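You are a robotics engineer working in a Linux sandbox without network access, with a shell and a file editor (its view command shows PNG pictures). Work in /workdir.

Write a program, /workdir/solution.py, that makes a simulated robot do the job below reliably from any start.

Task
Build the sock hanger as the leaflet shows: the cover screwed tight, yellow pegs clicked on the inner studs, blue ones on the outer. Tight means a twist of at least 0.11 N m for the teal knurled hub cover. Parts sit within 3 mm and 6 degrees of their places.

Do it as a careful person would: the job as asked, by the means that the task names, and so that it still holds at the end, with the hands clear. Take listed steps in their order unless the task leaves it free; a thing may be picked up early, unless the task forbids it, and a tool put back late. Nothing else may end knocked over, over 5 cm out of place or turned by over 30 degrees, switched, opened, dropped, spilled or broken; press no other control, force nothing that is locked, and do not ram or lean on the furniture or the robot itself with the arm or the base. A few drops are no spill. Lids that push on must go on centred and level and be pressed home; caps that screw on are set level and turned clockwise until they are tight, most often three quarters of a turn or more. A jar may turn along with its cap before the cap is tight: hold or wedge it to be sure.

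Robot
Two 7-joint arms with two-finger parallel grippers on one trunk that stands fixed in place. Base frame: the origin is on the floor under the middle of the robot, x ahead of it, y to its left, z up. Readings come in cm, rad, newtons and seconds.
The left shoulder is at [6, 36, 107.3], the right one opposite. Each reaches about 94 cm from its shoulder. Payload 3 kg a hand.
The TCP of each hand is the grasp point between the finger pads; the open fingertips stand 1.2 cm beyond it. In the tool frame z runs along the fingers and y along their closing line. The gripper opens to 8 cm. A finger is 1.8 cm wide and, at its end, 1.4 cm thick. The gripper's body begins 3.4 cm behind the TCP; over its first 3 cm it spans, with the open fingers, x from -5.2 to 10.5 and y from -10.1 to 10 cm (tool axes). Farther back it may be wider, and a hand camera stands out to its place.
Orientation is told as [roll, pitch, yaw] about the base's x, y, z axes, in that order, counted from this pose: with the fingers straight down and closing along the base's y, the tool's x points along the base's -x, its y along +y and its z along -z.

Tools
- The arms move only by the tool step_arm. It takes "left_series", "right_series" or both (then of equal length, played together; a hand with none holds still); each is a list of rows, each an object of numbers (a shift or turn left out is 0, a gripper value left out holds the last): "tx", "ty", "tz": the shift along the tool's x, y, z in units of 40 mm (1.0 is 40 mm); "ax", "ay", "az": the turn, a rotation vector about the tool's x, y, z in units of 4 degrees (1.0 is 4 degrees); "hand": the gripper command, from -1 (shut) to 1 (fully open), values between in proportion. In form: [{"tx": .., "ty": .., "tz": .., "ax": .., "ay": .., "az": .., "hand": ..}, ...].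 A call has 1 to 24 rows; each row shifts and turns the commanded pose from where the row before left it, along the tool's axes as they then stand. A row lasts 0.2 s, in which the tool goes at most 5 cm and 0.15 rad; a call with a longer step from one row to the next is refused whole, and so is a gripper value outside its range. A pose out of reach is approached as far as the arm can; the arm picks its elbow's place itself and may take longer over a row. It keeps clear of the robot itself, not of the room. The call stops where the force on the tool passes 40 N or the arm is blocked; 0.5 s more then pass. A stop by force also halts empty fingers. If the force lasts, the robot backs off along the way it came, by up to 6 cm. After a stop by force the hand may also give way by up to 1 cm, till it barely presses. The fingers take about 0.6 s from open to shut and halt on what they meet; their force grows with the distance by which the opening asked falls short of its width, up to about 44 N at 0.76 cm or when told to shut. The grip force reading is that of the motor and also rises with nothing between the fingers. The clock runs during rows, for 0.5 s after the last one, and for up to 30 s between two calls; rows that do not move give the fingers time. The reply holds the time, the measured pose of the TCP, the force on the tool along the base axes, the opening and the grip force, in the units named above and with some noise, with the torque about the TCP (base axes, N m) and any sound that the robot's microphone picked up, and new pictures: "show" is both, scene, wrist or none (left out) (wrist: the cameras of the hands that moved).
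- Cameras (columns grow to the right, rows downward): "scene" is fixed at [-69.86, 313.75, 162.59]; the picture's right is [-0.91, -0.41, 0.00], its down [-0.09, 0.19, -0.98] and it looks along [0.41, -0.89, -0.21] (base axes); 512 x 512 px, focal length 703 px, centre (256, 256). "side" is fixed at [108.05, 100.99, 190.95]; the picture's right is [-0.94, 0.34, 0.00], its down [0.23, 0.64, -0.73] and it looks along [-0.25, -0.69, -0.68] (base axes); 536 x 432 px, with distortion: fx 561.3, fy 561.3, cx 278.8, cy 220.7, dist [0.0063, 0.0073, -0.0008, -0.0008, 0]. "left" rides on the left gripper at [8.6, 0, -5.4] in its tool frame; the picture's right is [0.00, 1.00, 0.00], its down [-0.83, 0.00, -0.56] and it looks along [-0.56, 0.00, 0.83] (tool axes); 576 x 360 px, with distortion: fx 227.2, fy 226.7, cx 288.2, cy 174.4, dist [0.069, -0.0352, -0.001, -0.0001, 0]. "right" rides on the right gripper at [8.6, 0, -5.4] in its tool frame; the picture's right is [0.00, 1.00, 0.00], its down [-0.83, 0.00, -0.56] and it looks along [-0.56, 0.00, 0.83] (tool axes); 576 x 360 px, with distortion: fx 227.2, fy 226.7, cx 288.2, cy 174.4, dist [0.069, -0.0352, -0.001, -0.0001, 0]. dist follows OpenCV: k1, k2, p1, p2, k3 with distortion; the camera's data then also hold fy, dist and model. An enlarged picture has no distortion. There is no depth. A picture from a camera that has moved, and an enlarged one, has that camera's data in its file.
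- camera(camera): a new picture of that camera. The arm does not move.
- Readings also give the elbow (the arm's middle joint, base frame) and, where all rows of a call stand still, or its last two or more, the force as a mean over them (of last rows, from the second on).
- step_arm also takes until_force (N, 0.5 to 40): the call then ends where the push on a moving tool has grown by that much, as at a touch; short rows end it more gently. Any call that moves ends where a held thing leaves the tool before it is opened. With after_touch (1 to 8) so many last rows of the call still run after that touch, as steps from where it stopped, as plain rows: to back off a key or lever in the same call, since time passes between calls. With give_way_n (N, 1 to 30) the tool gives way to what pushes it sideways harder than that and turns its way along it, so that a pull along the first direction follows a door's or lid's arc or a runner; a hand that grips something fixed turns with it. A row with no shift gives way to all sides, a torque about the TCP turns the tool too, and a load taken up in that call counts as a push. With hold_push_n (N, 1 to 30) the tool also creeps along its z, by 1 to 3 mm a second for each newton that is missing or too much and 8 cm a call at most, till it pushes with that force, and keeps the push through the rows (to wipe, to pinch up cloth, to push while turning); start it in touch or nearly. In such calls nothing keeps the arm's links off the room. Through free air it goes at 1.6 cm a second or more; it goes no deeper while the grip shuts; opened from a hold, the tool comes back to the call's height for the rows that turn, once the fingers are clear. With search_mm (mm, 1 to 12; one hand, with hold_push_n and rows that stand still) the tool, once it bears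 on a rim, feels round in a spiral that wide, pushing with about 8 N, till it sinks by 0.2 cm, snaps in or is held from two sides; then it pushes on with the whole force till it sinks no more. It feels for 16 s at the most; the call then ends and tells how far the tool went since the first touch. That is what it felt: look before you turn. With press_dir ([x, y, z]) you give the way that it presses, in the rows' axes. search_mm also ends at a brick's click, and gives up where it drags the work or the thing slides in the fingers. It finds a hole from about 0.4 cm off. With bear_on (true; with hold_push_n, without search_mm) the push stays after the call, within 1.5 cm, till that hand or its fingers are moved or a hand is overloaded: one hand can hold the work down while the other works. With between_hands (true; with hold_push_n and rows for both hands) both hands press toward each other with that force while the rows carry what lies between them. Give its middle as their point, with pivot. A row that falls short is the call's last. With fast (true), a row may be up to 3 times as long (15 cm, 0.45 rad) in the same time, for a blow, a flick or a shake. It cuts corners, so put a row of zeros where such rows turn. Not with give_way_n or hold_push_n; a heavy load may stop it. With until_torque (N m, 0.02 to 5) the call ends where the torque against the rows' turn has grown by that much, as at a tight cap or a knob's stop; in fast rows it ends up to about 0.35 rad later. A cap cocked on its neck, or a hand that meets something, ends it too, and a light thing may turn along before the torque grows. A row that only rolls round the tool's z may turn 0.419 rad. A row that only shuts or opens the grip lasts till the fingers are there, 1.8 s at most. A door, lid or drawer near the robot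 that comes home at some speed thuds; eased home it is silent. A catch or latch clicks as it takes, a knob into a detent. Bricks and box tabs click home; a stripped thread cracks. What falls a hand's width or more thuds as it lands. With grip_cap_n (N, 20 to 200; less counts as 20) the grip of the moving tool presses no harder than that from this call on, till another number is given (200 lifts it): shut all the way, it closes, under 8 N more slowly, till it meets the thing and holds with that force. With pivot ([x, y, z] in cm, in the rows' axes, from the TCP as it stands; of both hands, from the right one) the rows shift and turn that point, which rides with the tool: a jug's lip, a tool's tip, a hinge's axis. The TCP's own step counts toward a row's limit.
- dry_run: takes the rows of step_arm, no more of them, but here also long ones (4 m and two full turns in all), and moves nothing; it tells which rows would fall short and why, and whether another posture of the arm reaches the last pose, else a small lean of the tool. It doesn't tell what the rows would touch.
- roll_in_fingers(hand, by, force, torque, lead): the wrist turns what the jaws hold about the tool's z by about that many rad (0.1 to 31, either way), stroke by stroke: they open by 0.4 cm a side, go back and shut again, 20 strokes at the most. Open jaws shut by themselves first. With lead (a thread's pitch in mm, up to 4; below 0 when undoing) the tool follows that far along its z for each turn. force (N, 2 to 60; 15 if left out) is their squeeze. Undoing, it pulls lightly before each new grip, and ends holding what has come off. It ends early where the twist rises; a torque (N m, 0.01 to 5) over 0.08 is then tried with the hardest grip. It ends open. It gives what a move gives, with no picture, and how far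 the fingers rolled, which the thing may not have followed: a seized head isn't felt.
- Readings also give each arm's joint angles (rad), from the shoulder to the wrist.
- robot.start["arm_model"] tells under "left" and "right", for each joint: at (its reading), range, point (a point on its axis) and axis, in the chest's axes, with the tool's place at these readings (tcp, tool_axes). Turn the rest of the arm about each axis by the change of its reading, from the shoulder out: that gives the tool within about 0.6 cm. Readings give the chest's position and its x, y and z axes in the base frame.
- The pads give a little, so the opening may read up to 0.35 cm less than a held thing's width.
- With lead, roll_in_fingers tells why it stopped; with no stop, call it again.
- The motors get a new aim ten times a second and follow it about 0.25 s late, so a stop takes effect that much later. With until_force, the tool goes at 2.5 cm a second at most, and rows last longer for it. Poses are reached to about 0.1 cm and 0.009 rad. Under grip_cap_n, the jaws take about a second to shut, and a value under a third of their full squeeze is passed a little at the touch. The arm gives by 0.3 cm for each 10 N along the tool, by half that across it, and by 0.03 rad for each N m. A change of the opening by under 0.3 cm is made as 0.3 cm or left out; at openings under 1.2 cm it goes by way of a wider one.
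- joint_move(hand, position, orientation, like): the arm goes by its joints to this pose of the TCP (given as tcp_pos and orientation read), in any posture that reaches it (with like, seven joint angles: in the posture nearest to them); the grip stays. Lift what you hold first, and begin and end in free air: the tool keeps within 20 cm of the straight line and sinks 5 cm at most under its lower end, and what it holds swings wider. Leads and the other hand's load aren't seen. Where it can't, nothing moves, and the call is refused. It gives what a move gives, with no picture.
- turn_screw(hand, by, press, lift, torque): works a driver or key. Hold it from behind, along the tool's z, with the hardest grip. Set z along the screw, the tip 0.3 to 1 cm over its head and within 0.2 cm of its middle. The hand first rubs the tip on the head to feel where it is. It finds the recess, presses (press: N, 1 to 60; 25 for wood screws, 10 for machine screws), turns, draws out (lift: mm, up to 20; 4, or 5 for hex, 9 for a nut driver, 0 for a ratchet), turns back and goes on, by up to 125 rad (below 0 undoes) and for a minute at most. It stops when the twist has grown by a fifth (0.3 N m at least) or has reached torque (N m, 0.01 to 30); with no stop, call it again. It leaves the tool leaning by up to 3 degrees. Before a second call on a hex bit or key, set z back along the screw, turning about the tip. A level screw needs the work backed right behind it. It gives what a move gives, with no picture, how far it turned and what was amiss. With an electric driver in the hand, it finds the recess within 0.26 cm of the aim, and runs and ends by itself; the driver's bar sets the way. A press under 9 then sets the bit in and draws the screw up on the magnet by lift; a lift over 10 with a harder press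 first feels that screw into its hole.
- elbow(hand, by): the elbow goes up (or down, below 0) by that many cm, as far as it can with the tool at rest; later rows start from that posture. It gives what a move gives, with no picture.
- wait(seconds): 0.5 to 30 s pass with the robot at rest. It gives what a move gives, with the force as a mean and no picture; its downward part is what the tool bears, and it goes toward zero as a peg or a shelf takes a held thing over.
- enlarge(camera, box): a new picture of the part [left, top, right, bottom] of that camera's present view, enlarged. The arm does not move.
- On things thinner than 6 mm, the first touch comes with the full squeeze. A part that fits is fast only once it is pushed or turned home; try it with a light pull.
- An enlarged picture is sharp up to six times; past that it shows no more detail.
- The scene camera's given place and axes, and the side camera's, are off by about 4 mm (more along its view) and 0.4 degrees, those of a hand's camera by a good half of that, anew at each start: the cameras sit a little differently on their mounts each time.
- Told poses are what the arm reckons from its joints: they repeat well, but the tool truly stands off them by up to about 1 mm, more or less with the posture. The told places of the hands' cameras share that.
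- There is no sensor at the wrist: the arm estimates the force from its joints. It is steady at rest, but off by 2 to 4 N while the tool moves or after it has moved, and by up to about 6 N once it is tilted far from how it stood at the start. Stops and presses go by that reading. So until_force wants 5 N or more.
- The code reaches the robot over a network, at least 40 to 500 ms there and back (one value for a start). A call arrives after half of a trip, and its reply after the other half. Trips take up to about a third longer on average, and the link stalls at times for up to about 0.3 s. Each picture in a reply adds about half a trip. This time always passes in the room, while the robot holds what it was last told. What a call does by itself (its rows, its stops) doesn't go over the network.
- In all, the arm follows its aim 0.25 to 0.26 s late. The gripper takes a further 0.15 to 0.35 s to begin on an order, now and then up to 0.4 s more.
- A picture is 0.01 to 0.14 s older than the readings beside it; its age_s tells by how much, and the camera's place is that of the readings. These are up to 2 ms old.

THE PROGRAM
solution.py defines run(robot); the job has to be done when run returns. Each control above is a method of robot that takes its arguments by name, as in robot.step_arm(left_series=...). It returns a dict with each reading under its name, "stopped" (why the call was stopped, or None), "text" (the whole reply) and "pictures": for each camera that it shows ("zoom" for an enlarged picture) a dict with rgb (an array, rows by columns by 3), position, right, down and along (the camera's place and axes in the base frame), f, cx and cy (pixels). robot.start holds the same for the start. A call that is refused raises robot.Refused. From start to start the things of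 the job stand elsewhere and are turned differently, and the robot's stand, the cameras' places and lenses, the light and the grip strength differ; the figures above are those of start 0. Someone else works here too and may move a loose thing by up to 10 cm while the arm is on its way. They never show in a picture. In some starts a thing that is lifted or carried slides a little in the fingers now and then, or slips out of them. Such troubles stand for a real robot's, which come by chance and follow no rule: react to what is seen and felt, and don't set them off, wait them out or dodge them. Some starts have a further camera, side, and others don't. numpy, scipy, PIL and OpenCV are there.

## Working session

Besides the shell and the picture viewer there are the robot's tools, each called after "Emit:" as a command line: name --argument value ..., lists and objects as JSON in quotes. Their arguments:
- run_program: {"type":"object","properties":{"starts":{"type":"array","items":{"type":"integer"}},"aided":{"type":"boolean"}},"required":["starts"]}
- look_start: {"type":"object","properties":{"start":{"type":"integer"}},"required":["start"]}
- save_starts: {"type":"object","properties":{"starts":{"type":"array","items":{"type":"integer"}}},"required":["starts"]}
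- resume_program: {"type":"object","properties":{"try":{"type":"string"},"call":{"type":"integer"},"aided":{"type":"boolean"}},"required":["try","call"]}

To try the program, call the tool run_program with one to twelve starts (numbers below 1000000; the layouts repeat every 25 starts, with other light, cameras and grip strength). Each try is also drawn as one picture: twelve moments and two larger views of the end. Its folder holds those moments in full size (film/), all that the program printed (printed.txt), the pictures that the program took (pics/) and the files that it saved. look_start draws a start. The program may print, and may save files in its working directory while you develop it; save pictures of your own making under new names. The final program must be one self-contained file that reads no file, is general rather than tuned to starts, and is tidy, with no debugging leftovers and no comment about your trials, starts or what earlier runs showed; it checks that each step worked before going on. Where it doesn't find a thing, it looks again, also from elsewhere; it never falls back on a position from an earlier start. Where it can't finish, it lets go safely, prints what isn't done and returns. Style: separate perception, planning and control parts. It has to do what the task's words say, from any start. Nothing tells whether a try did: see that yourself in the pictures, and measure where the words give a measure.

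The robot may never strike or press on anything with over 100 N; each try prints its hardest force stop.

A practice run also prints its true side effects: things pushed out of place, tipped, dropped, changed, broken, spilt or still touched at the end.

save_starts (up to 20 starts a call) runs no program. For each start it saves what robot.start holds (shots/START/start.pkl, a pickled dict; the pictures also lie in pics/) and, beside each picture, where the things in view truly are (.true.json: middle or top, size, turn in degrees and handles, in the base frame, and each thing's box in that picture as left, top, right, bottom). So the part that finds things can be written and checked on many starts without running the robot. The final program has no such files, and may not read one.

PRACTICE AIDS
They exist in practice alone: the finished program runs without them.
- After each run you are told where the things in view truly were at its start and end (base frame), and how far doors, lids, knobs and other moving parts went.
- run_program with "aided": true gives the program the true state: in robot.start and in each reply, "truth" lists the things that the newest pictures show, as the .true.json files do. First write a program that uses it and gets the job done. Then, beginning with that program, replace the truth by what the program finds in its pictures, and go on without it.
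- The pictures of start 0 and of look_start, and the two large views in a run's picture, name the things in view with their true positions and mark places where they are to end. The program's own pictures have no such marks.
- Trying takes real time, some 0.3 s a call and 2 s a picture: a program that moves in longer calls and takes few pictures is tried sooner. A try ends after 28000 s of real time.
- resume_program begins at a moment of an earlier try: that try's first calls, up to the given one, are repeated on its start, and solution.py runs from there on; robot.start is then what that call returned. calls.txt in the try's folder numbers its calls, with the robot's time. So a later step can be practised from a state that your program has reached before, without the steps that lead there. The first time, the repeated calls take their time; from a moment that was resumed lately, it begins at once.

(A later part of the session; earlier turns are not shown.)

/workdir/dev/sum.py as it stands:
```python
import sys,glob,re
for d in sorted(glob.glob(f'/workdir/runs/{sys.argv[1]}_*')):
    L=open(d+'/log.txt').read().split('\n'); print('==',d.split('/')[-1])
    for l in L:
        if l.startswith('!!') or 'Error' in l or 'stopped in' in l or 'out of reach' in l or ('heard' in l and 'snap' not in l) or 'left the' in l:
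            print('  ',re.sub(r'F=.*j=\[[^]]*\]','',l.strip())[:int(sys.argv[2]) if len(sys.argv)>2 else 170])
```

Emit:
run_program --starts '[400,401,402,403,404,405]' --aided true

```text
start 400: the program ran to its end; ended at 852 s after 481 calls; force stops 0; side effects: none; picture: runs/023_start400/film.png
truly, at the start (base frame, cm): teal hanger hub middle [77.4, 3.6, 75.3], turned -72.0 degrees; white hanger arm middle [62.2, 22.3, 75.1], turned -91.0 degrees; white hanger arm middle [66.2, 24.1, 75.1], turned -82.0 degrees; white hanger arm middle [71.2, 25.5, 75.1], turned -82.0 degrees; white hanger arm middle [75.8, 24.6, 75.1], turned -97.0 degrees; white hanger arm middle [91.2, 29.2, 75.1], turned -103.0 degrees; white hanger arm middle [84.1, 30.8, 75.1], turned -79.0 degrees; teal knurled hub cover middle [59.2, -28.6, 75.0], turned -84.0 degrees; yellow hanger peg middle [70.8, -27.6, 78.0], turned -62.0 degrees; yellow hanger peg middle [82.6, -38.3, 78.0], turned -62.0 degrees; yellow hanger peg middle [75.4, -36.5, 78.0], turned -62.0 degrees; yellow hanger peg middle [78.0, -29.5, 78.0], turned -62.0 degrees; yellow hanger peg middle [82.8, -26.9, 78.0], turned -62.0 degrees; yellow hanger peg middle [85.2, -31.3, 78.0], turned -62.0 degrees; blue hanger peg middle [73.1, -32.1, 78.0], turned -62.0 degrees; blue hanger peg middle [77.8, -40.9, 78.0], turned -62.0 degrees
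truly, at the end (base frame, cm): teal hanger hub middle [64.4, -0.7, 75.3], turned 128.0 degrees; white hanger arm middle [62.4, 9.3, 75.1], turned 128.0 degrees; white hanger arm middle [71.3, 10.5, 75.1], turned 68.0 degrees; white hanger arm middle [59.1, 0.8, 75.1], turned -171.0 degrees; white hanger arm middle [64.6, -6.2, 75.1], turned -112.0 degrees; white hanger arm middle [73.6, -4.9, 75.1], turned -51.0 degrees; white hanger arm middle [76.9, 3.6, 75.1], turned 9.0 degrees; teal knurled hub cover middle [68.0, 2.2, 76.4], turned -97.0 degrees; yellow hanger peg middle [76.7, 3.5, 78.6], turned -171.0 degrees; yellow hanger peg middle [71.2, 10.4, 78.6], turned -111.0 degrees; yellow hanger peg middle [59.3, 0.8, 78.6], turned -170.0 degrees; yellow hanger peg middle [62.5, 9.1, 78.6], turned 128.0 degrees; yellow hanger peg middle [73.5, -4.7, 78.6], turned 129.0 degrees; yellow hanger peg middle [64.7, -6.0, 78.6], turned -111.0 degrees; blue hanger peg middle [82.5, 4.4, 78.6], turned -171.0 degrees; blue hanger peg middle [58.9, 13.7, 78.6], turned -52.0 degrees

start 401: the program ran to its end; ended at 1067 s after 644 calls; force stops 0; side effects: none; picture: runs/023_start401/film.png
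truly, at the start (base frame, cm): teal hanger hub middle [73.0, 1.2, 75.3], turned -71.0 degrees; white hanger arm middle [58.4, 32.1, 75.1], turned -90.0 degrees; white hanger arm middle [66.9, 30.6, 75.1], turned -86.0 degrees; white hanger arm middle [70.9, 32.2, 75.1], turned -89.0 degrees; white hanger arm middle [74.7, 26.9, 75.1], turned -92.0 degrees; white hanger arm middle [79.7, 31.7, 75.1], turned -97.0 degrees; white hanger arm middle [88.4, 17.4, 75.1], turned -76.0 degrees; teal knurled hub cover middle [60.8, -23.4, 75.0], turned -73.0 degrees; yellow hanger peg middle [74.5, -11.9, 78.0], turned -90.0 degrees; yellow hanger peg middle [79.9, -27.0, 78.0], turned -90.0 degrees; yellow hanger peg middle [74.4, -21.9, 78.0], turned -90.0 degrees; yellow hanger peg middle [79.9, -17.0, 78.0], turned -90.0 degrees; yellow hanger peg middle [85.4, -17.0, 78.0], turned -90.0 degrees; yellow hanger peg middle [85.4, -22.0, 78.0], turned -90.0 degrees; blue hanger peg middle [74.4, -16.9, 78.0], turned -90.0 degrees; blue hanger peg middle [74.4, -26.9, 78.0], turned -90.0 degrees
truly, at the end (base frame, cm): teal hanger hub middle [65.9, 13.1, 75.3], turned 51.0 degrees; white hanger arm middle [60.6, 11.6, 75.1], turned 171.0 degrees; white hanger arm middle [78.4, 8.7, 75.1], turned -9.0 degrees; white hanger arm middle [66.3, 18.6, 75.1], turned 111.0 degrees; white hanger arm middle [75.2, 17.2, 75.1], turned 51.0 degrees; white hanger arm middle [72.7, 1.7, 75.1], turned -70.0 degrees; white hanger arm middle [63.8, 3.2, 75.1], turned -129.0 degrees; teal knurled hub cover middle [69.5, 10.2, 76.4], turned -166.0 degrees; yellow hanger peg middle [75.1, 17.0, 78.6], turned 50.0 degrees; yellow hanger peg middle [72.6, 1.9, 78.6], turned 111.0 degrees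; yellow hanger peg middle [66.4, 18.4, 78.6], turned 111.0 degrees; yellow hanger peg middle [78.2, 8.8, 78.6], turned -10.0 degrees; yellow hanger peg middle [63.9, 3.3, 78.6], turned 51.0 degrees; yellow hanger peg middle [60.8, 11.5, 78.6], turned 172.0 degrees; blue hanger peg middle [64.2, 23.8, 78.6], turned 110.0 degrees; blue hanger peg middle [78.8, 21.5, 78.6], turned -128.0 degrees

start 402: the program ran to its end; ended at 1503 s after 807 calls; force stops 0; side effects: none; picture: runs/023_start402/film.png
truly, at the start (base frame, cm): teal hanger hub middle [70.1, -2.1, 75.3], turned -113.0 degrees; white hanger arm middle [62.1, 31.4, 75.1], turned -89.0 degrees; white hanger arm middle [60.4, 15.6, 75.1], turned -86.0 degrees; white hanger arm middle [71.8, 24.0, 75.1], turned -87.0 degrees; white hanger arm middle [76.5, 27.8, 75.1], turned -84.0 degrees; white hanger arm middle [91.3, 22.4, 75.1], turned -75.0 degrees; white hanger arm middle [80.9, 21.8, 75.1], turned -86.0 degrees; teal knurled hub cover middle [61.8, -22.5, 75.0], turned -67.0 degrees; yellow hanger peg middle [73.6, -24.4, 78.0], turned -90.0 degrees; yellow hanger peg middle [79.0, -39.4, 78.0], turned -90.0 degrees; yellow hanger peg middle [73.6, -34.4, 78.0], turned -90.0 degrees; yellow hanger peg middle [79.1, -29.4, 78.0], turned -90.0 degrees; yellow hanger peg middle [84.6, -29.5, 78.0], turned -90.0 degrees; yellow hanger peg middle [84.6, -34.5, 78.0], turned -90.0 degrees; blue hanger peg middle [73.6, -29.4, 78.0], turned -90.0 degrees; blue hanger peg middle [73.5, -39.4, 78.0], turned -90.0 degrees
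truly, at the end (base frame, cm): teal hanger hub middle [72.7, 4.5, 75.3], turned -69.0 degrees; white hanger arm middle [59.5, 4.2, 75.1], turned 172.0 degrees; white hanger arm middle [71.6, -5.6, 75.1], turned -69.0 degrees; white hanger arm middle [62.7, -4.1, 75.1], turned -129.0 degrees; white hanger arm middle [74.0, 9.9, 75.1], turned 51.0 degrees; white hanger arm middle [65.2, 11.3, 75.1], turned 111.0 degrees; white hanger arm middle [77.2, 1.6, 75.1], turned -8.0 degrees; teal knurled hub cover middle [68.4, 2.9, 76.4], turned 81.0 degrees; yellow hanger peg middle [71.5, -5.4, 78.6], turned -69.0 degrees; yellow hanger peg middle [59.7, 4.2, 78.6], turned -8.0 degrees; yellow hanger peg middle [77.0, 1.6, 78.6], turned -7.0 degrees; yellow hanger peg middle [62.8, -4.0, 78.6], turned 52.0 degrees; yellow hanger peg middle [73.9, 9.7, 78.6], turned 51.0 degrees; yellow hanger peg middle [65.2, 11.1, 78.6], turned -68.0 degrees; blue hanger peg middle [82.8, 0.8, 78.6], turned -8.0 degrees; blue hanger peg middle [77.7, 14.1, 78.6], turned 52.0 degrees

start 403: the program ran to its end; ended at 1208 s after 579 calls; force stops 0; side effects: none; picture: runs/023_start403/film.png
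truly, at the start (base frame, cm): teal hanger hub middle [68.4, -0.1, 75.3], turned -88.0 degrees; white hanger arm middle [59.3, 22.8, 75.1], turned -68.0 degrees; white hanger arm middle [66.8, 26.3, 75.1], turned -95.0 degrees; white hanger arm middle [71.6, 29.3, 75.1], turned -93.0 degrees; white hanger arm middle [75.0, 31.0, 75.1], turned -90.0 degrees; white hanger arm middle [93.0, 25.2, 75.1], turned -68.0 degrees; white hanger arm middle [85.6, 26.6, 75.1], turned -75.0 degrees; teal knurled hub cover middle [59.8, -22.3, 75.0], turned -105.0 degrees; yellow hanger peg middle [77.0, -13.4, 78.0], turned -110.0 degrees; yellow hanger peg middle [76.9, -29.3, 78.0], turned -110.0 degrees; yellow hanger peg middle [73.5, -22.7, 78.0], turned -110.0 degrees; yellow hanger peg middle [80.4, -20.0, 78.0], turned -110.0 degrees; yellow hanger peg middle [85.6, -21.9, 78.0], turned -110.0 degrees; yellow hanger peg middle [83.8, -26.6, 78.0], turned -110.0 degrees; blue hanger peg middle [75.2, -18.1, 78.0], turned -110.0 degrees; blue hanger peg middle [71.8, -27.4, 78.0], turned -110.0 degrees
truly, at the end (base frame, cm): teal hanger hub middle [66.7, 10.8, 75.3], turned 50.0 degrees; white hanger arm middle [76.0, 14.8, 75.1], turned 50.0 degrees; white hanger arm middle [79.1, 6.4, 75.1], turned -9.0 degrees; white hanger arm middle [73.3, -0.6, 75.1], turned -70.0 degrees; white hanger arm middle [67.0, 16.3, 75.1], turned 111.0 degrees; white hanger arm middle [64.5, 0.9, 75.1], turned -130.0 degrees; white hanger arm middle [61.4, 9.2, 75.1], turned 173.0 degrees; teal knurled hub cover middle [70.2, 7.9, 76.4], turned 166.0 degrees; yellow hanger peg middle [78.9, 6.4, 78.6], turned -9.0 degrees; yellow hanger peg middle [73.2, -0.4, 78.6], turned 110.0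 degrees; yellow hanger peg middle [75.9, 14.6, 78.6], turned 49.0 degrees; yellow hanger peg middle [64.6, 1.1, 78.6], turned 51.0 degrees; yellow hanger peg middle [61.6, 9.2, 78.6], turned 171.0 degrees; yellow hanger peg middle [67.1, 16.1, 78.6], turned 110.0 degrees; blue hanger peg middle [65.0, 21.5, 78.6], turned 111.0 degrees; blue hanger peg middle [84.7, 5.5, 78.6], turned 172.0 degrees

start 404: the program ran to its end; ended at 995 s after 627 calls; force stops 0; side effects: none; picture: runs/023_start404/film.png
truly, at the start (base frame, cm): teal hanger hub middle [75.3, -6.0, 75.3], turned -80.0 degrees; white hanger arm middle [55.3, 26.0, 75.1], turned -84.0 degrees; white hanger arm middle [64.9, 29.7, 75.1], turned -94.0 degrees; white hanger arm middle [70.8, 21.6, 75.1], turned -88.0 degrees; white hanger arm middle [76.3, 25.6, 75.1], turned -95.0 degrees; white hanger arm middle [81.3, 32.1, 75.1], turned -87.0 degrees; white hanger arm middle [87.2, 21.2, 75.1], turned -98.0 degrees; teal knurled hub cover middle [63.2, -20.9, 75.0], turned -80.0 degrees; yellow hanger peg middle [77.8, -19.7, 78.0], turned -99.0 degrees; yellow hanger peg middle [80.9, -35.4, 78.0], turned -99.0 degrees; yellow hanger peg middle [76.3, -29.6, 78.0], turned -99.0 degrees; yellow hanger peg middle [82.5, -25.5, 78.0], turned -99.0 degrees; yellow hanger peg middle [87.9, -26.4, 78.0], turned -99.0 degrees; yellow hanger peg middle [87.2, -31.3, 78.0], turned -99.0 degrees; blue hanger peg middle [77.1, -24.7, 78.0], turned -99.0 degrees; blue hanger peg middle [75.5, -34.5, 78.0], turned -99.0 degrees
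truly, at the end (base frame, cm): teal hanger hub middle [73.5, 1.1, 75.3], turned -114.0 degrees; white hanger arm middle [74.8, -4.2, 75.1], turned -52.0 degrees; white hanger arm middle [64.0, 10.3, 75.1], turned 126.0 degrees; white hanger arm middle [65.5, -5.2, 75.1], turned -115.0 degrees; white hanger arm middle [60.3, 2.2, 75.1], turned -175.0 degrees; white hanger arm middle [78.3, 3.9, 75.1], turned 5.0 degrees; white hanger arm middle [73.0, 11.2, 75.1], turned 65.0 degrees; teal knurled hub cover middle [69.3, 3.1, 76.4], turned 22.0 degrees; yellow hanger peg middle [65.6, -5.0, 78.6], turned -115.0 degrees; yellow hanger peg middle [64.1, 10.1, 78.6], turned -54.0 degrees; yellow hanger peg middle [60.5, 2.2, 78.6], turned -174.0 degrees; yellow hanger peg middle [72.9, 11.0, 78.6], turned -114.0 degrees; yellow hanger peg middle [78.1, 3.9, 78.6], turned -174.0 degrees; yellow hanger peg middle [74.6, -4.0, 78.6], turned -53.0 degrees; blue hanger peg middle [60.6, 14.8, 78.6], turned 125.0 degrees; blue hanger peg middle [83.8, 4.4, 78.6], turned -175.0 degrees

start 405: the program ran to its end; ended at 1202 s after 665 calls; force stops 0; side effects: none; picture: runs/023_start405/film.png
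truly, at the start (base frame, cm): teal hanger hub middle [79.1, -0.5, 75.3], turned -82.0 degrees; white hanger arm middle [57.6, 32.6, 75.1], turned -86.0 degrees; white hanger arm middle [64.0, 24.4, 75.1], turned -83.0 degrees; white hanger arm middle [71.6, 22.8, 75.1], turned -94.0 degrees; white hanger arm middle [76.5, 29.7, 75.1], turned -93.0 degrees; white hanger arm middle [90.4, 23.5, 75.1], turned -92.0 degrees; white hanger arm middle [83.0, 30.3, 75.1], turned -89.0 degrees; teal knurled hub cover middle [60.5, -30.1, 75.0], turned -82.0 degrees; yellow hanger peg middle [70.7, -19.7, 78.0], turned -51.0 degrees; yellow hanger peg middle [84.4, -28.0, 78.0], turned -51.0 degrees; yellow hanger peg middle [77.0, -27.5, 78.0], turned -51.0 degrees; yellow hanger peg middle [78.1, -20.2, 78.0], turned -51.0 degrees; yellow hanger peg middle [82.4, -16.7, 78.0], turned -51.0 degrees; yellow hanger peg middle [85.6, -20.6, 78.0], turned -51.0 degrees; blue hanger peg middle [73.9, -23.6, 78.0], turned -51.0 degrees; blue hanger peg middle [80.1, -31.4, 78.0], turned -51.0 degrees
truly, at the end (base frame, cm): teal hanger hub middle [66.6, 8.8, 75.3], turned 56.0 degrees; white hanger arm middle [61.5, 6.9, 75.1], turned 176.0 degrees; white hanger arm middle [79.5, 5.6, 75.1], turned -4.0 degrees; white hanger arm middle [75.5, 13.7, 75.1], turned 56.0 degrees; white hanger arm middle [66.3, 14.2, 75.1], turned 119.0 degrees; white hanger arm middle [65.4, -1.2, 75.1], turned -124.0 degrees; white hanger arm middle [74.4, -1.9, 75.1], turned -65.0 degrees; teal knurled hub cover middle [70.4, 6.2, 76.4], turned -169.0 degrees; yellow hanger peg middle [74.3, -1.7, 78.6], turned 115.0 degrees; yellow hanger peg middle [61.7, 6.9, 78.6], turned -4.0 degrees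; yellow hanger peg middle [79.3, 5.6, 78.6], turned 176.0 degrees; yellow hanger peg middle [75.4, 13.5, 78.6], turned 56.0 degrees; yellow hanger peg middle [66.4, 14.0, 78.6], turned 119.0 degrees; yellow hanger peg middle [65.5, -1.0, 78.6], turned 57.0 degrees; blue hanger peg middle [76.8, -7.0, 78.6], turned -65.0 degrees; blue hanger peg middle [78.6, 18.3, 78.6], turned -123.0 degrees
```

```bash
cd /workdir && cp -r src bak/c && python3 dev/sum.py 023 220; for d in runs/023_*; do echo $d; grep -c SEAT $d/log.txt; done
```

```text
== 023_start400
   84 t=147.4 l20 p=[73.26  7.31 77.75] a=[0.18 0.  ]  stopped in row 17 (left hand): the held thing left the tool; the commanded pose is now the measured one
   !! 84 147.4 Looking the table over again: the arm part is not in the jaws.
   240 t=449.7 r24 p=[67.23  1.82 77.37] a=[2.17 0.01]  stopped in row 14 (right hand): the torque grew by the amount asked; the commanded pose is now the measured one
   251 t=465.1 r7 p=[67.52  2.01 77.44] a=[2.82 0.01]  stopped in row 3 (right hand): the torque grew by the amount asked; the commanded pose is now the measured one
   !! 284 None Looking the table over again: the yellow part is not where it was.
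   !! 481 851.9 The sock hanger is built.
== 023_start401
   66 t=117.8 l13 p=[65.48 26.94 79.02] a=[-1.75  0.01]  stopped in row 5 (left hand): the held thing left the tool; the commanded pose is now the measured one
   !! 66 117.8 Looking the table over again: the arm part is not in the jaws.
   !! 97 None Looking the table over again: the arm part is not where it was.
   295 t=525.9 r24 p=[67.66  9.43 77.44] a=[2.81 0.01]  stopped in row 3 (right hand): the torque grew by the amount asked; the commanded pose is now the measured one
   318 t=556.5 r24 p=[68.14  9.6  77.17] a=[2.68 0.  ]  stopped in row 7 (right hand): the torque grew by the amount asked; the commanded pose is now the measured one
   329 t=569.4 r7 p=[68.42  9.82 77.41] a=[2.9  0.01]  stopped in row 2 (right hand): the torque grew by the amount asked; the commanded pose is now the measured one
   381 t=665.5 r24 p=[68.88 10.05 77.37] a=[2.38 0.01]  stopped in row 13 (right hand): the torque grew by the amount asked; the commanded pose is now the measured one
   393 t=680.6 r7 p=[69.3  10.16 77.29] a=[2.79 0.01]  stopped in row 4 (right hand): the torque grew by the amount asked; the commanded pose is now the measured one
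   !! 524 None Looking the table over again: the blue part does not sit in its place.
   !! 644 1066.8 The sock hanger is built.
== 023_start402
   47 t=105.4 l12 p=[60.98 15.45 79.31] a=[-1.51  0.  ]  stopped in row 4 (left hand): the held thing left the tool; the commanded pose is now the measured one
   !! 47 105.4 Looking the table over again: the arm part is not in the jaws.
   253 t=498.6 r24 p=[67.69  2.3  77.49] a=[ 2.04 -0.  ]  stopped in row 17 (right hand): the torque grew by the amount asked; the commanded pose is now the measured one
   264 t=514.0 r7 p=[68.17  2.39 77.49] a=[2.82 0.01]  stopped in row 2 (right hand): the torque grew by the amount asked; the commanded pose is now the measured one
   387 t=716.8 r21 p=[66.97 -7.86 87.42] a=[0.29 0.  ]  stopped in row 11 (right hand): the held thing left the tool; the commanded pose is now the measured one
   !! 387 716.8 Looking the table over again: the blue part is not in the jaws.
   457 t=837.1 r20 p=[ 78.95 -34.27  87.49] a=[ 0. -0.]  stopped in row 4 (right hand): the held thing left the tool; the commanded pose is now the measured one
   !! 457 837.1 Looking the table over again: the blue part is not in the jaws.
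   !! 472 None Looking the table over again: the blue part is not where it was.
   !! 497 None Looking the table over again: the blue part is not where it was.
   !! 536 None Looking the table over again: the blue part is not where it was.
   !! 575 None Looking the table over again: the blue part is not where it was.
   !! 614 None Looking the table over again: the blue part is not where it was.
   656 t=1207.1 r22 p=[ 66.7  -16.05  87.56] a=[ 0.94 -0.1 ]  stopped in row 13 (right hand): the held thing left the tool; the commanded pose is now the measured one
   !! 656 1207.1 Looking the table over again: the blue part is not in the jaws.
   723 t=1345.5 r3 p=[ 64.97 -37.05  79.12] a=[-1.57  1.2 ]  stopped in row 3 (right hand): the force on the tool changed by as much as was asked; the commanded pose now lies on the row's line, as far along as the tool got
   !! 807 1502.5 The sock hanger is built.
== 023_start403
   82 t=178.1 l14 p=[63.3  10.34 77.24] a=[ 2.62 -0.  ]  stopped in row 14 (left hand): the held thing left the tool; the commanded pose is now the measured one
   !! 82 178.1 Looking the table over again: the arm part is not in the jaws.
   107 t=236.1 l3 p=[62.12 26.98 75.95] a=[-3.14  0.  ]  stopped in row 3 (left hand): the force on the tool changed by as much as was asked; the commanded pose now lies on the row's line, as far along as the tool got
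   132 t=277.4 l13 p=[74.58  3.94 77.82] a=[-0.51  0.  ]  stopped in row 12 (left hand): the held thing left the tool; the commanded pose is now the measured one
   !! 132 277.4 Looking the table over again: the arm part is not in the jaws.
   157 t=339.1 l7 p=[74.49  3.84 77.17] a=[-0.52  0.  ]  stopped in row 7 (left hand): the held thing left the tool; the commanded pose is now the measured one
   !! 157 339.1 Looking the table over again: the arm part is not in the jaws.
   !! 191 None Looking the table over again: the arm part is not where it was.
   341 t=762.5 r24 p=[69.53  7.3  77.37] a=[ 2.28 -0.01]  stopped in row 14 (right hand): the torque grew by the amount asked; the commanded pose is now the measured one
   352 t=781.2 r7 p=[69.9   7.51 77.11] a=[2.79 0.01]  stopped in row 3 (right hand): the torque grew by the amount asked; the commanded pose is now the measured one
   !! 579 1208.2 The sock hanger is built.
== 023_start404
   231 t=400.9 r24 p=[67.01  1.85 77.42] a=[ 2.17 -0.  ]  stopped in row 15 (right hand): the torque grew by the amount asked; the commanded pose is now the measured one
   243 t=415.2 r7 p=[67.32  1.99 77.3 ] a=[2.82 0.01]  stopped in row 2 (right hand): the torque grew by the amount asked; the commanded pose is now the measured one
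   265 t=446.9 r24 p=[67.69  2.21 77.42] a=[2.27 0.  ]  stopped in row 13 (right hand): the torque grew by the amount asked; the commanded pose is now the measured one
   276 t=460.2 r7 p=[68.    2.39 77.37] a=[2.83 0.  ]  stopped in row 2 (right hand): the torque grew by the amount asked; the commanded pose is now the measured one
   304 t=504.3 r24 p=[68.45  2.62 77.45] a=[2.34 0.  ]  stopped in row 12 (right hand): the torque grew by the amount asked; the commanded pose is now the measured one
   315 t=517.5 r7 p=[68.74  2.87 77.48] a=[2.81 0.02]  stopped in row 2 (right hand): the torque grew by the amount asked; the commanded pose is now the measured one
   !! 522 None Looking the table over again: the blue part does not sit in its place.
   !! 541 None Looking the table over again: no blue part is to be seen.
   !! 572 None Looking the table over again: no blue part is to be seen.
   !! 627 994.9 The sock hanger is built.
== 023_start405
   74 t=140.7 l13 p=[75.79 25.09 77.73] a=[-1.39  0.  ]  stopped in row 5 (left hand): the held thing left the tool; the commanded pose is now the measured one
   !! 74 140.7 Looking the table over again: the arm part is not in the jaws.
   246 t=482.2 r24 p=[68.34  4.85 77.47] a=[2.19 0.  ]  stopped in row 15 (right hand): the torque grew by the amount asked; the commanded pose is now the measured one
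   257 t=497.7 r7 p=[68.69  5.19 77.41] a=[2.77 0.01]  stopped in row 3 (right hand): the torque grew by the amount asked; the commanded pose is now the measured one
   303 t=582.3 r24 p=[69.09  5.16 77.3 ] a=[ 2.25 -0.  ]  stopped in row 13 (right hand): the torque grew by the amount asked; the commanded pose is now the measured one
   314 t=597.8 r7 p=[69.44  5.45 77.5 ] a=[2.78 0.01]  stopped in row 3 (right hand): the torque grew by the amount asked; the commanded pose is now the measured one
   342 t=642.8 r24 p=[69.75  5.8  77.45] a=[ 2.32 -0.  ]  stopped in row 13 (right hand): the torque grew by the amount asked; the commanded pose is now the measured one
   353 t=658.7 r7 p=[70.21  6.06 77.54] a=[2.75 0.01]  stopped in row 3 (right hand): the torque grew by the amount asked; the commanded pose is now the measured one
   412 t=749.8 r16 p=[78.4  -1.29 87.01] a=[ 1.01 -0.15]  stopped in row 13 (right hand): the held thing left the tool; the commanded pose is now the measured one
   !! 412 749.8 Looking the table over again: the yellow part is not in the jaws.
   499 t=919.3 l3 p=[70.44  6.22 77.6 ] a=[3.01 0.14]  stopped in row 3 (left hand): the force on the tool changed by as much as was asked; the commanded pose now lies on the row's line, as far along as the tool got
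   559 t=1013.5 r19 p=[ 73.16 -16.19  84.62] a=[1.44 0.  ]  stopped in row 9 (right hand): the held thing left the tool; the commanded pose is now the measured one
   !! 559 1013.5 Looking the table over again: the blue part is not in the jaws.
   !! 665 1202.1 The sock hanger is built.
runs/023_start400
18
runs/023_start401
18
runs/023_start402
18
runs/023_start403
17
runs/023_start404
18
runs/023_start405
18
```

```bash
cd /workdir && for s in 400 401 403; do echo == $s; grep -E "HANGER|TURNED|> straighten|> turn_cover|COVER|> tighten|MOUNT" runs/023_start$s/log.txt | cut -c1-170; done
```

```text
== 400
  MOUNT right [-0.455, 0.077, -0.079, 0.136, -0.172, -0.056] bias [0. 0. 0.] hub [ 73.02   2.12  74.02 -11.45]
  MOUNT left [-0.01, 0.071, 0.131, -0.074, 0.032, -0.044] bias [ 0.    0.   -0.12] hub [ 73.12   2.16  74.02 -11.74]
> turn_cover 174 t=305.2 5.1 12.0 0.7
  TURNED free True
> turn_cover 179 t=315.7 5.1 12.0 0.7
  COVER 182 s=0.92 [67.01  1.87 75.91] h 1.905
  TURNED free True
> turn_cover 189 t=340.4 5.1 12.0 0.7
  COVER 192 s=0.93 [67.02  1.89 75.74] h 1.741
  TURNED free True
> turn_cover 199 t=365.1 3.0595559215387613 12.0 0.7
  COVER 202 s=0.85 [67.1   1.91 75.57] h 1.572
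  TURNED free True
> tighten 209 t=388.1
  COVER 212 s=0.84 [67.11  1.87 75.4 ] h 1.394
  HANGER 212 hub [ 67.1    1.87  74.   -35.76] skews [1.6 2.5 2.7 1.5 0.2 0.2] s [0.74 0.78 0.87 0.86 0.86 0.82 0.88]
> straighten 212 t=None 0
> straighten 212 t=None 1
> straighten 220 t=411.9 2
> straighten 226 t=421.8 3
> turn_cover 234 t=438.3 1.2 24.0 0.24
  COVER 236 s=0.88 [67.1   1.85 75.48] h 1.476
  TURNED free False
  COVER 245 s=0.89 [67.49  2.13 75.38] h 1.382
  HANGER 245 hub [ 67.48   2.13  74.   -35.25] skews [ 1.4 -0.1  0.2  0.8  0.6  0.1] s [0.73 0.81 0.84 0.81 0.82 0.82 0.89]
> turn_cover 245 t=None 0.35 24.0 0.24
  COVER 247 s=0.85 [67.49  2.07 75.46] h 1.46
  TURNED free False
  COVER 256 s=0.91 [67.78  2.32 75.37] h 1.371
  HANGER 256 hub [ 67.76   2.33  74.   -33.01] skews [ 1.  -0.3  0.   0.6  0.2 -0.2] s [0.73 0.75 0.84 0.82 0.82 0.84 0.9 ]
  COVER 345 s=0.88 [68.04  2.29 75.46] h 1.501
  COVER 352 s=0.81 [67.99  2.24 75.46] h 1.502
  COVER 446 s=0.85 [68.08  2.38 75.43] h 1.555
  COVER 453 s=0.79 [68.06  2.28 75.43] h 1.56
== 401
  MOUNT right [0.344, 0.02, 0.068, -0.02, 0.208, 0.1] bias [0. 0. 0.] hub [ 68.7   -0.29  74.01 -10.43]
  MOUNT left [-0.153, 0.027, -0.388, 0.003, 0.119, 0.202] bias [0.   0.   0.02] hub [ 68.6   -0.3   74.01 -10.17]
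> turn_cover 219 t=369.1 5.1 12.0 0.7
  TURNED free True
> turn_cover 224 t=379.7 5.1 12.0 0.7
  COVER 227 s=0.91 [67.21  8.86 75.91] h 1.915
  TURNED free True
> turn_cover 234 t=402.4 5.1 12.0 0.7
  COVER 237 s=0.87 [67.36  9.05 75.77] h 1.779
  TURNED free True
> turn_cover 244 t=425.5 3.0595559215387613 12.0 0.7
  COVER 247 s=0.89 [67.44  9.08 75.56] h 1.567
  TURNED free True
> tighten 254 t=447.6
  COVER 257 s=0.81 [67.58  9.23 75.37] h 1.382
  HANGER 257 hub [ 67.57   9.21  73.99 -32.58] skews [0.9 3.4 4.  3.8 3.3 0.7] s [0.64 0.81 0.77 0.81 0.9  0.79 0.85]
> straighten 257 t=None 1
> straighten 265 t=469.1 2
> straighten 271 t=478.0 3
> straighten 279 t=493.4 4
> turn_cover 287 t=509.6 1.2 24.0 0.24
  COVER 291 s=0.85 [67.6   9.25 75.49] h 1.498
  TURNED free False
  COVER 300 s=0.77 [67.91  9.51 75.38] h 1.392
  HANGER 300 hub [ 67.89   9.49  73.99 -32.6 ] skews [-0.4 -0.7  1.1  1.4  0.4 -0.2] s [0.64 0.88 0.75 0.81 0.86 0.82 0.91]
> turn_cover 300 t=None 0.35 24.0 0.24
  COVER 302 s=0.85 [67.96  9.47 75.44] h 1.447
  TURNED free True
  COVER 312 s=0.76 [68.13  9.62 75.37] h 1.377
  HANGER 312 hub [ 68.12   9.62  73.99 -32.83] skews [-0.9 -0.4  2.3  2.6  0.8 -0.7] s [0.56 0.83 0.73 0.82 0.86 0.8  0.9 ]
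> turn_cover 312 t=None 1.2 24.0 0.24
  COVER 314 s=0.87 [68.14  9.56 75.43] h 1.435
  TURNED free False
  COVER 323 s=0.78 [68.43  9.77 75.37] h 1.377
  HANGER 323 hub [ 68.41   9.77  73.99 -31.19] skews [-0.6 -0.   2.5  2.7  0.9 -0.5] s [0.65 0.85 0.84 0.83 0.84 0.83 0.85]
> turn_cover 323 t=None 0.35 24.0 0.24
  COVER 325 s=0.88 [68.43  9.77 75.46] h 1.473
  TURNED free False
  COVER 334 s=0.86 [68.69  9.96 75.36] h 1.371
  HANGER 334 hub [ 68.69   9.95  73.99 -30.57] skews [-0.8 -0.3  2.3  2.4  0.6 -0.8] s [0.55 0.84 0.78 0.8  0.86 0.8  0.84]
> turn_cover 334 t=None -0.6 24.0 0.7
  COVER 336 s=0.86 [68.73  9.99 75.46] h 1.471
  TURNED free True
  COVER 345 s=0.78 [68.82 10.06 75.39] h 1.401
  HANGER 345 hub [ 68.81  10.06  73.99 -29.29] skews [-0.9 -0.   2.8  2.7  0.6 -1.1] s [0.58 0.8  0.77 0.81 0.81 0.83 0.9 ]
> straighten 345 t=None 2
> straighten 355 t=610.8 3
> straighten 364 t=628.8 5
> turn_cover 372 t=646.0 1.2 24.0 0.24
  COVER 376 s=0.87 [68.81 10.07 75.48] h 1.489
  TURNED free False
  COVER 386 s=0.78 [69.15 10.15 75.37] h 1.381
  HANGER 386 hub [ 69.14  10.14  73.99 -27.85] skews [-0.2  0.6  0.3  0.2  0.5  0.4] s [0.56 0.82 0.82 0.82 0.85 0.85 0.94]
> turn_cover 386 t=None 0.35 24.0 0.24
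  COVER 388 s=0.87 [69.14 10.12 75.39] h 1.394
  TURNED free False
  COVER 398 s=0.80 [69.6  10.41 75.38] h 1.388
  HANGER 398 hub [ 69.59  10.4   73.99 -29.12] skews [-0.4  0.4  0.1 -0.   0.4  0.2] s [0.56 0.87 0.83 0.78 0.86 0.87 0.93]
  COVER 482 s=0.85 [69.54 10.46 75.49] h 1.567
  COVER 489 s=0.72 [69.41 10.36 75.4 ] h 1.482
  COVER 590 s=0.85 [69.34 10.28 75.49] h 1.523
  COVER 598 s=0.75 [69.36 10.25 75.4 ] h 1.43
== 403
  MOUNT right [0.004, -0.015, 0.215, 0.115, 0.004, 0.032] bias [0. 0. 0.] hub [ 63.85  -0.29  74.05 -28.07]
  MOUNT left [0.088, 0.031, 0.079, -0.009, -0.039, -0.076] bias [0.  0.  0.1] hub [ 63.82  -0.22  74.05 -27.89]
> turn_cover 258 t=560.7 5.1 12.0 0.7
  TURNED free True
> turn_cover 263 t=572.7 5.1 12.0 0.7
  COVER 266 s=0.89 [69.13  7.14 75.95] h 1.906
  TURNED free True
> turn_cover 273 t=599.3 5.1 12.0 0.7
  COVER 276 s=0.89 [69.18  7.24 75.8 ] h 1.762
  TURNED free True
> turn_cover 283 t=626.4 3.0595559215387613 12.0 0.7
  COVER 286 s=0.84 [69.3   7.27 75.62] h 1.576
  TURNED free True
> tighten 293 t=652.2
  COVER 296 s=0.87 [69.4   7.32 75.46] h 1.413
  HANGER 296 hub [ 69.39   7.32  74.04 -30.99] skews [-1.4  1.3  3.9  3.5  1.7 -0.5] s [0.62 0.79 0.77 0.78 0.78 0.8  0.89]
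> straighten 296 t=None 0
> straighten 304 t=679.7 1
> straighten 310 t=691.2 2
> straighten 316 t=702.9 3
> straighten 324 t=721.3 4
> turn_cover 332 t=740.5 1.2 24.0 0.24
  COVER 336 s=0.87 [69.46  7.27 75.52] h 1.476
  TURNED free False
  COVER 346 s=0.80 [69.76  7.54 75.43] h 1.383
  HANGER 346 hub [ 69.75   7.53  74.04 -29.67] skews [-0.1  0.1  0.  -0.8 -0.2 -0.6] s [0.61 0.78 0.75 0.79 0.86 0.8  0.82]
> turn_cover 346 t=None 0.35 24.0 0.24
  COVER 348 s=0.85 [69.83  7.49 75.49] h 1.45
  TURNED free False
  COVER 357 s=0.83 [70.1   7.74 75.43] h 1.386
  HANGER 357 hub [ 70.09   7.73  74.04 -29.21] skews [-0.2  0.1 -0.2 -0.7 -0.3 -0.7] s [0.52 0.73 0.76 0.8  0.81 0.77 0.86]
  COVER 441 s=0.86 [70.09  7.83 75.51] h 1.531
  COVER 448 s=0.78 [70.11  7.78 75.46] h 1.483
  COVER 527 s=0.81 [70.19  7.86 75.52] h 1.587
  COVER 534 s=0.72 [70.19  7.87 75.43] h 1.492
```

```bash
cd /workdir
sed -n '/> turn_cover 234/,/HANGER 256/p' runs/023_start400/log.txt | cut -c1-200;  sed -n '/> turn_cover 189/,/> turn_cover 199/p' runs/023_start400/log.txt | cut -c1-200
```

```text
> turn_cover 234 t=438.3 1.2 24.0 0.24
    235 t=440.0 r5 p=[66.99  1.9  80.21] a=[ 2.84 -0.01] F=[-0.3  0.9  1. ] Mz=0.12 w=4.59 j=[ 0.4  0.9  0.3  1.4 -0.3  0.8 -2.1] 
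  TRUTH 236 hub [71.7, 1.4, 75.3] -96.0 arms 0:+0.0 60:+0.0 121:+1.0 180:+0.0 240:+0.0 300:+0.0
  COVER 236 s=0.88 [67.1   1.85 75.48] h 1.476
    237 t=442.6 r4 p=[67.15  1.8  77.47] a=[2.83 0.01] F=[ 0.1 -0.3  1. ] Mz=-0.01 w=4.59 j=[ 0.4  0.9  0.2  1.4 -0.3  0.8 -2.1] 
    238 t=444.0 r1 p=[67.16  1.81 77.48] a=[2.83 0.01] F=[ 0.4 -0.2  0.9] Mz=-0.01 w=3.1 j=[ 0.4  0.9  0.2  1.4 -0.3  0.8 -2.1] 
    239 t=445.5 r4 p=[67.18  1.83 77.46] a=[2.83 0.01] F=[-4.  -3.6 24.3] Mz=-0.05 w=3.1 j=[ 0.4  0.9  0.2  1.4 -0.3  0.8 -2.1] 
    240 t=449.7 r24 p=[67.23  1.82 77.37] a=[2.17 0.01] F=[-0.6 -1.1  0.5] Mz=0.07 w=3.1 j=[ 0.4  0.9  0.1  1.4 -0.2  0.8 -1.5] stopped in row 14 (right hand): the torque grew by the amount asked; the
    241 t=450.8 r2 p=[67.52  2.   77.37] a=[2.17 0.01] F=[-1.8 -1.3 -0.2] Mz=0.0 w=3.1 j=[ 0.4  0.9  0.1  1.4 -0.2  0.8 -1.5] 
    242 t=452.1 r1 p=[67.52  2.   77.36] a=[2.17 0.01] F=[-1.8 -1.2 -0.3] Mz=0.0 w=4.59 j=[ 0.4  0.9  0.1  1.4 -0.2  0.8 -1.5] 
    243 t=453.1 r1 p=[67.49  2.01 78.57] a=[2.17 0.01] F=[ 0.2 -0.6 -1.3] Mz=-0.04 w=4.59 j=[ 0.4  0.9  0.1  1.4 -0.2  0.8 -1.5] 
  TURNED free False
    244 t=455.7 r9 p=[63.04  1.84 91.68] a=[3.14 0.6 ] F=[-0.2  1.3 -0.6] Mz=-0.08 w=8.0 j=[ 0.7  0.5 -0.1  2.  -1.   0.3 -1.7] 
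  TRUTH 245 hub [72.1, 1.7, 75.3] -95.0 arms 0:+0.0 60:+0.0 121:+1.0 179:-1.0 240:+0.0 300:+0.0
  COVER 245 s=0.89 [67.49  2.13 75.38] h 1.382
  HANGER 245 hub [ 67.48   2.13  74.   -35.25] skews [ 1.4 -0.1  0.2  0.8  0.6  0.1] s [0.73 0.81 0.84 0.81 0.82 0.82 0.89]
> turn_cover 245 t=None 0.35 24.0 0.24
    246 t=458.1 r5 p=[67.42  2.13 80.21] a=[ 2.84 -0.01] F=[-0.5  1.   1.3] Mz=0.07 w=4.59 j=[ 0.4  0.9  0.3  1.4 -0.3  0.9 -2.1] 
  TRUTH 247 hub [72.1, 1.7, 75.3] -95.0 arms 0:+0.0 60:+0.0 121:+1.0 179:-1.0 240:+0.0 300:+0.0
  COVER 247 s=0.85 [67.49  2.07 75.46] h 1.46
    248 t=460.6 r4 p=[67.52  2.02 77.46] a=[2.84 0.01] F=[-1.2 -0.8  2.1] Mz=-0.07 w=4.59 j=[ 0.4  1.   0.3  1.4 -0.3  0.8 -2.1] 
    249 t=462.4 r1 p=[67.53  2.01 77.46] a=[2.84 0.01] F=[-0.5 -0.3  1.9] Mz=-0.07 w=3.04 j=[ 0.4  1.   0.3  1.4 -0.3  0.8 -2.1] 
    250 t=464.0 r4 p=[67.52  2.01 77.45] a=[2.84 0.01] F=[-4.4 -3.2 25.2] Mz=-0.12 w=3.04 j=[ 0.4  1.   0.3  1.4 -0.3  0.8 -2.1] 
    251 t=465.1 r7 p=[67.52  2.01 77.44] a=[2.82 0.01] F=[-0.3  0.2  3.5] Mz=0.04 w=3.04 j=[ 0.4  1.   0.2  1.4 -0.3  0.8 -2.1] stopped in row 3 (right hand): the torque grew by the amount asked; the 
    252 t=466.3 r2 p=[67.78  2.11 77.43] a=[2.82 0.01] F=[-1.2  0.5  2.4] Mz=-0.06 w=3.04 j=[ 0.4  1.   0.2  1.4 -0.3  0.8 -2.1] 
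    253 t=467.6 r1 p=[67.81  2.15 77.43] a=[2.82 0.01] F=[-0.5  0.8  2.2] Mz=-0.1 w=4.65 j=[ 0.4  1.   0.2  1.4 -0.3  0.8 -2.1] 
    254 t=468.5 r1 p=[67.75  2.12 78.6 ] a=[2.82 0.01] F=[0.3 0.8 0.4] Mz=0.01 w=4.65 j=[ 0.4  0.9  0.3  1.4 -0.3  0.8 -2.1] 
  TURNED free False
    255 t=470.3 r5 p=[63.38  2.05 91.75] a=[3.14 0.6 ] F=[ 0.8  1.2 -2. ] Mz=-0.11 w=8.0 j=[ 0.7  0.5 -0.1  1.9 -0.9  0.3 -1.7] 
  TRUTH 256 hub [72.4, 2.1, 75.3] -93.0 arms 0:+0.0 60:+0.0 121:+1.0 180:+0.0 240:+0.0 300:+0.0
  COVER 256 s=0.91 [67.78  2.32 75.37] h 1.371
  HANGER 256 hub [ 67.76   2.33  74.   -33.01] skews [ 1.  -0.3  0.   0.6  0.2 -0.2] s [0.73 0.75 0.84 0.82 0.82 0.84 0.9 ]
> turn_cover 189 t=340.4 5.1 12.0 0.7
    190 t=346.0 r24 p=[67.04  1.75 80.1 ] a=[1.82 0.  ] F=[-0.1  2.9  1.1] Mz=0.03 w=4.65 j=[ 0.4  0.9  0.2  1.4 -0.2  0.8 -1.1] 
    191 t=349.7 r15 p=[67.05  1.81 80.32] a=[-2.39 -0.01] F=[-0.9  0.9 -1.2] Mz=0.09 w=4.65 j=[ 0.1  1.   0.6  1.4 -0.6  0.9 -3. ] 
  TRUTH 192 hub [71.6, 1.5, 75.3] -95.0 arms 0:+0.0 59:-1.0 120:+0.0 181:+1.0 241:+1.0 300:+0.0
  COVER 192 s=0.93 [67.02  1.89 75.74] h 1.741
    193 t=352.3 r4 p=[67.02  1.85 77.8 ] a=[-2.39  0.  ] F=[-0.3 -1.3  1.5] Mz=0.1 w=4.65 j=[ 0.1  1.   0.5  1.4 -0.6  0.9 -3. ] 
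    194 t=354.1 r1 p=[67.02  1.85 77.8 ] a=[-2.39  0.  ] F=[-0.4 -1.1  1.4] Mz=0.1 w=3.1 j=[ 0.1  1.   0.5  1.4 -0.6  0.9 -3. ] 
    195 t=355.7 r4 p=[67.03  1.86 77.79] a=[-2.39  0.01] F=[-1.1 -2.1 11.3] Mz=0.09 w=3.1 j=[ 0.1  1.   0.5  1.4 -0.6  0.9 -3. ] 
    196 t=361.2 r24 p=[67.03  1.89 77.61] a=[-1.21 -0.01] F=[-2.1 -0.5 10.4] Mz=0.02 w=3.1 j=[ 0.8  1.  -0.3  1.4  0.4  0.8  1.6] 
    197 t=362.4 r2 p=[67.04  1.9  77.62] a=[-1.21 -0.01] F=[-2.4 -0.2  4.3] Mz=0.09 w=3.1 j=[ 0.8  1.  -0.3  1.4  0.4  0.8  1.6] 
    198 t=364.1 r1 p=[67.03  1.9  77.62] a=[-1.21 -0.01] F=[-1.5  0.6  0.5] Mz=0.09 w=4.59 j=[ 0.8  1.  -0.3  1.4  0.4  0.8  1.6] 
    199 t=365.1 r1 p=[67.    1.86 78.56] a=[-1.21 -0.01] F=[ 0.7 -0.5 -1.3] Mz=-0.11 w=4.59 j=[ 0.8  0.9 -0.3  1.4  0.4  0.8  1.6] 
  TURNED free True
> turn_cover 199 t=365.1 3.0595559215387613 12.0 0.7
```

```bash
cd /workdir && ls dev/*.py | tr '\n' ' '; ls -d runs/021*; for d in $(ls -d runs/021* | head -4); do echo == $d; grep -E "TRUTH|> screw|EXP" $d/log.txt | awk '/screw/{f=1} f' | cut -c1-150 | tail -22; done
```

```text
dev/base.py dev/dbg.py dev/e1.py dev/e10.py dev/e11.py dev/e2.py dev/e3.py dev/e4.py dev/e5.py dev/e6.py dev/e7.py dev/e8.py dev/e9.py dev/fitpeg.py dev/geo.py dev/ik.py dev/lib.py dev/mont.py dev/picof.py dev/sk1.py dev/slip.py dev/sum.py dev/t1.py dev/t10.py dev/t11.py dev/t2.py dev/t3.py dev/t4.py dev/t5.py dev/t6.py dev/t7.py dev/t8.py dev/t9.py runs/021_start301
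runs/021_start304
== runs/021_start301
> screw 238 t=409.7 right 5.1 12.0
  TRUTH 246 hub [72.0, 7.8, 75.3] -90.0 arms 60:+0 122:+2 183:+3 241:+1 299:-1 358:-2
> screw 248 t=433.4 right 5.1 12.0
  TRUTH 256 hub [68.7, 3.4, 75.3] -166.0 arms 60:+0 123:+3 184:+4 243:+3 300:+0 358:-2
> screw 258 t=457.2 right 0.75 28.0
  TRUTH 265 hub [65.9, 3.7, 75.3] 157.0 arms 3:+3 59:-1 124:+4 184:+4 243:+3 300:+0
  TRUTH 268 hub [65.9, 3.7, 75.3] 157.0 arms 3:+3 59:-1 124:+4 184:+4 243:+3 300:+0
  TRUTH 270 hub [65.9, 3.7, 75.3] 157.0 arms 3:+3 59:-1 124:+4 184:+4 243:+3 300:+0
  TRUTH 273 hub [65.9, 3.7, 75.3] 157.0 arms 3:+3 59:-1 124:+4 184:+4 243:+3 300:+0
  TRUTH 275 hub [65.9, 3.7, 75.3] 157.0 arms 3:+3 59:-1 124:+4 184:+4 243:+3 300:+0
  TRUTH 278 hub [65.9, 3.7, 75.3] 157.0 arms 3:+3 59:-1 124:+4 184:+4 243:+3 300:+0
  TRUTH 280 hub [65.9, 3.7, 75.3] 157.0 arms 3:+3 59:-1 124:+4 184:+4 243:+3 300:+0
  TRUTH 287 hub [66.1, 3.6, 75.3] 161.0 arms 3:+3 60:+0 124:+4 184:+4 243:+3 300:+0
  TRUTH 289 hub [66.1, 3.6, 75.3] 161.0 arms 3:+3 60:+0 124:+4 184:+4 243:+3 300:+0
  TRUTH 296 hub [66.7, 3.4, 75.3] 169.0 arms 4:+4 60:+0 124:+4 184:+4 244:+4 300:+0
  TRUTH 298 hub [66.7, 3.4, 75.3] 169.0 arms 4:+4 60:+0 124:+4 184:+4 244:+4 300:+0
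  TRUTH 300 hub [66.7, 3.4, 75.3] 169.0 arms 4:+4 60:+0 124:+4 184:+4 244:+4 300:+0
  TRUTH 303 hub [66.7, 3.5, 75.3] 169.0 arms 3:+3 60:+0 124:+4 184:+4 244:+4 300:+0
  TRUTH 308 hub [66.8, 3.4, 75.3] 172.0 arms 4:+4 60:+0 124:+4 184:+4 244:+4 300:+0
  TRUTH 310 hub [66.8, 3.4, 75.3] 172.0 arms 4:+4 60:+0 124:+4 184:+4 244:+4 300:+0
  TRUTH 313 hub [66.8, 3.4, 75.3] 172.0 arms 3:+3 60:+0 124:+4 184:+4 244:+4 300:+0
  TRUTH 318 hub [66.6, 3.3, 75.3] 169.0 arms 4:+4 60:+0 124:+4 184:+4 244:+4 301:+1
== runs/021_start304
> screw 209 t=362.0 right 5.1 12.0
  TRUTH 217 hub [72.1, 1.5, 75.3] -96.0 arms 0:+0 60:+0 121:+1 183:+3 243:+3 301:+1
> screw 219 t=385.7 right 5.1 12.0
  TRUTH 227 hub [68.2, -2.4, 75.3] -173.0 arms 0:+0 59:-1 122:+2 184:+4 244:+4 302:+2
> screw 229 t=409.5 right 0.75 28.0
  TRUTH 236 hub [66.6, -2.1, 75.3] 165.0 arms 0:+0 64:+4 122:+2 184:+4 244:+4 304:+4
  TRUTH 239 hub [66.6, -2.1, 75.3] 165.0 arms 0:+0 64:+4 122:+2 184:+4 244:+4 304:+4
  TRUTH 241 hub [66.6, -2.1, 75.3] 165.0 arms 0:+0 64:+4 122:+2 184:+4 244:+4 304:+4
  TRUTH 244 hub [66.6, -2.1, 75.3] 165.0 arms 0:+0 64:+4 122:+2 184:+4 244:+4 304:+4
  TRUTH 246 hub [66.6, -2.1, 75.3] 165.0 arms 0:+0 64:+4 122:+2 184:+4 244:+4 304:+4
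  TRUTH 249 hub [66.6, -2.1, 75.3] 165.0 arms 0:+0 64:+4 122:+2 184:+4 244:+4 304:+4
  TRUTH 251 hub [66.6, -2.1, 75.3] 165.0 arms 0:+0 64:+4 122:+2 184:+4 244:+4 304:+4
  TRUTH 258 hub [66.9, -2.2, 75.3] 169.0 arms 0:+0 64:+4 122:+2 184:+4 244:+4 304:+4
  TRUTH 260 hub [66.9, -2.2, 75.3] 169.0 arms 0:+0 64:+4 122:+2 184:+4 244:+4 304:+4
  TRUTH 267 hub [67.5, -2.3, 75.3] 177.0 arms 64:+4 121:+1 184:+4 244:+4 303:+3 359:-1
  TRUTH 269 hub [67.5, -2.3, 75.3] 177.0 arms 64:+4 121:+1 184:+4 244:+4 303:+3 359:-1
  TRUTH 271 hub [67.5, -2.3, 75.3] 177.0 arms 64:+4 121:+1 184:+4 244:+4 303:+3 359:-1
  TRUTH 274 hub [67.5, -2.3, 75.3] 177.0 arms 64:+4 121:+1 184:+4 243:+3 303:+3 359:-1
  TRUTH 279 hub [67.6, -2.2, 75.3] 180.0 arms 64:+4 121:+1 184:+4 243:+3 303:+3 359:-1
  TRUTH 281 hub [67.6, -2.2, 75.3] 180.0 arms 64:+4 121:+1 184:+4 243:+3 303:+3 359:-1
  TRUTH 284 hub [67.6, -2.2, 75.3] 180.0 arms 64:+4 121:+1 184:+4 244:+4 303:+3 359:-1
  TRUTH 290 hub [67.3, -2.3, 75.3] 177.0 arms 64:+4 121:+1 184:+4 243:+3 303:+3 359:-1
```

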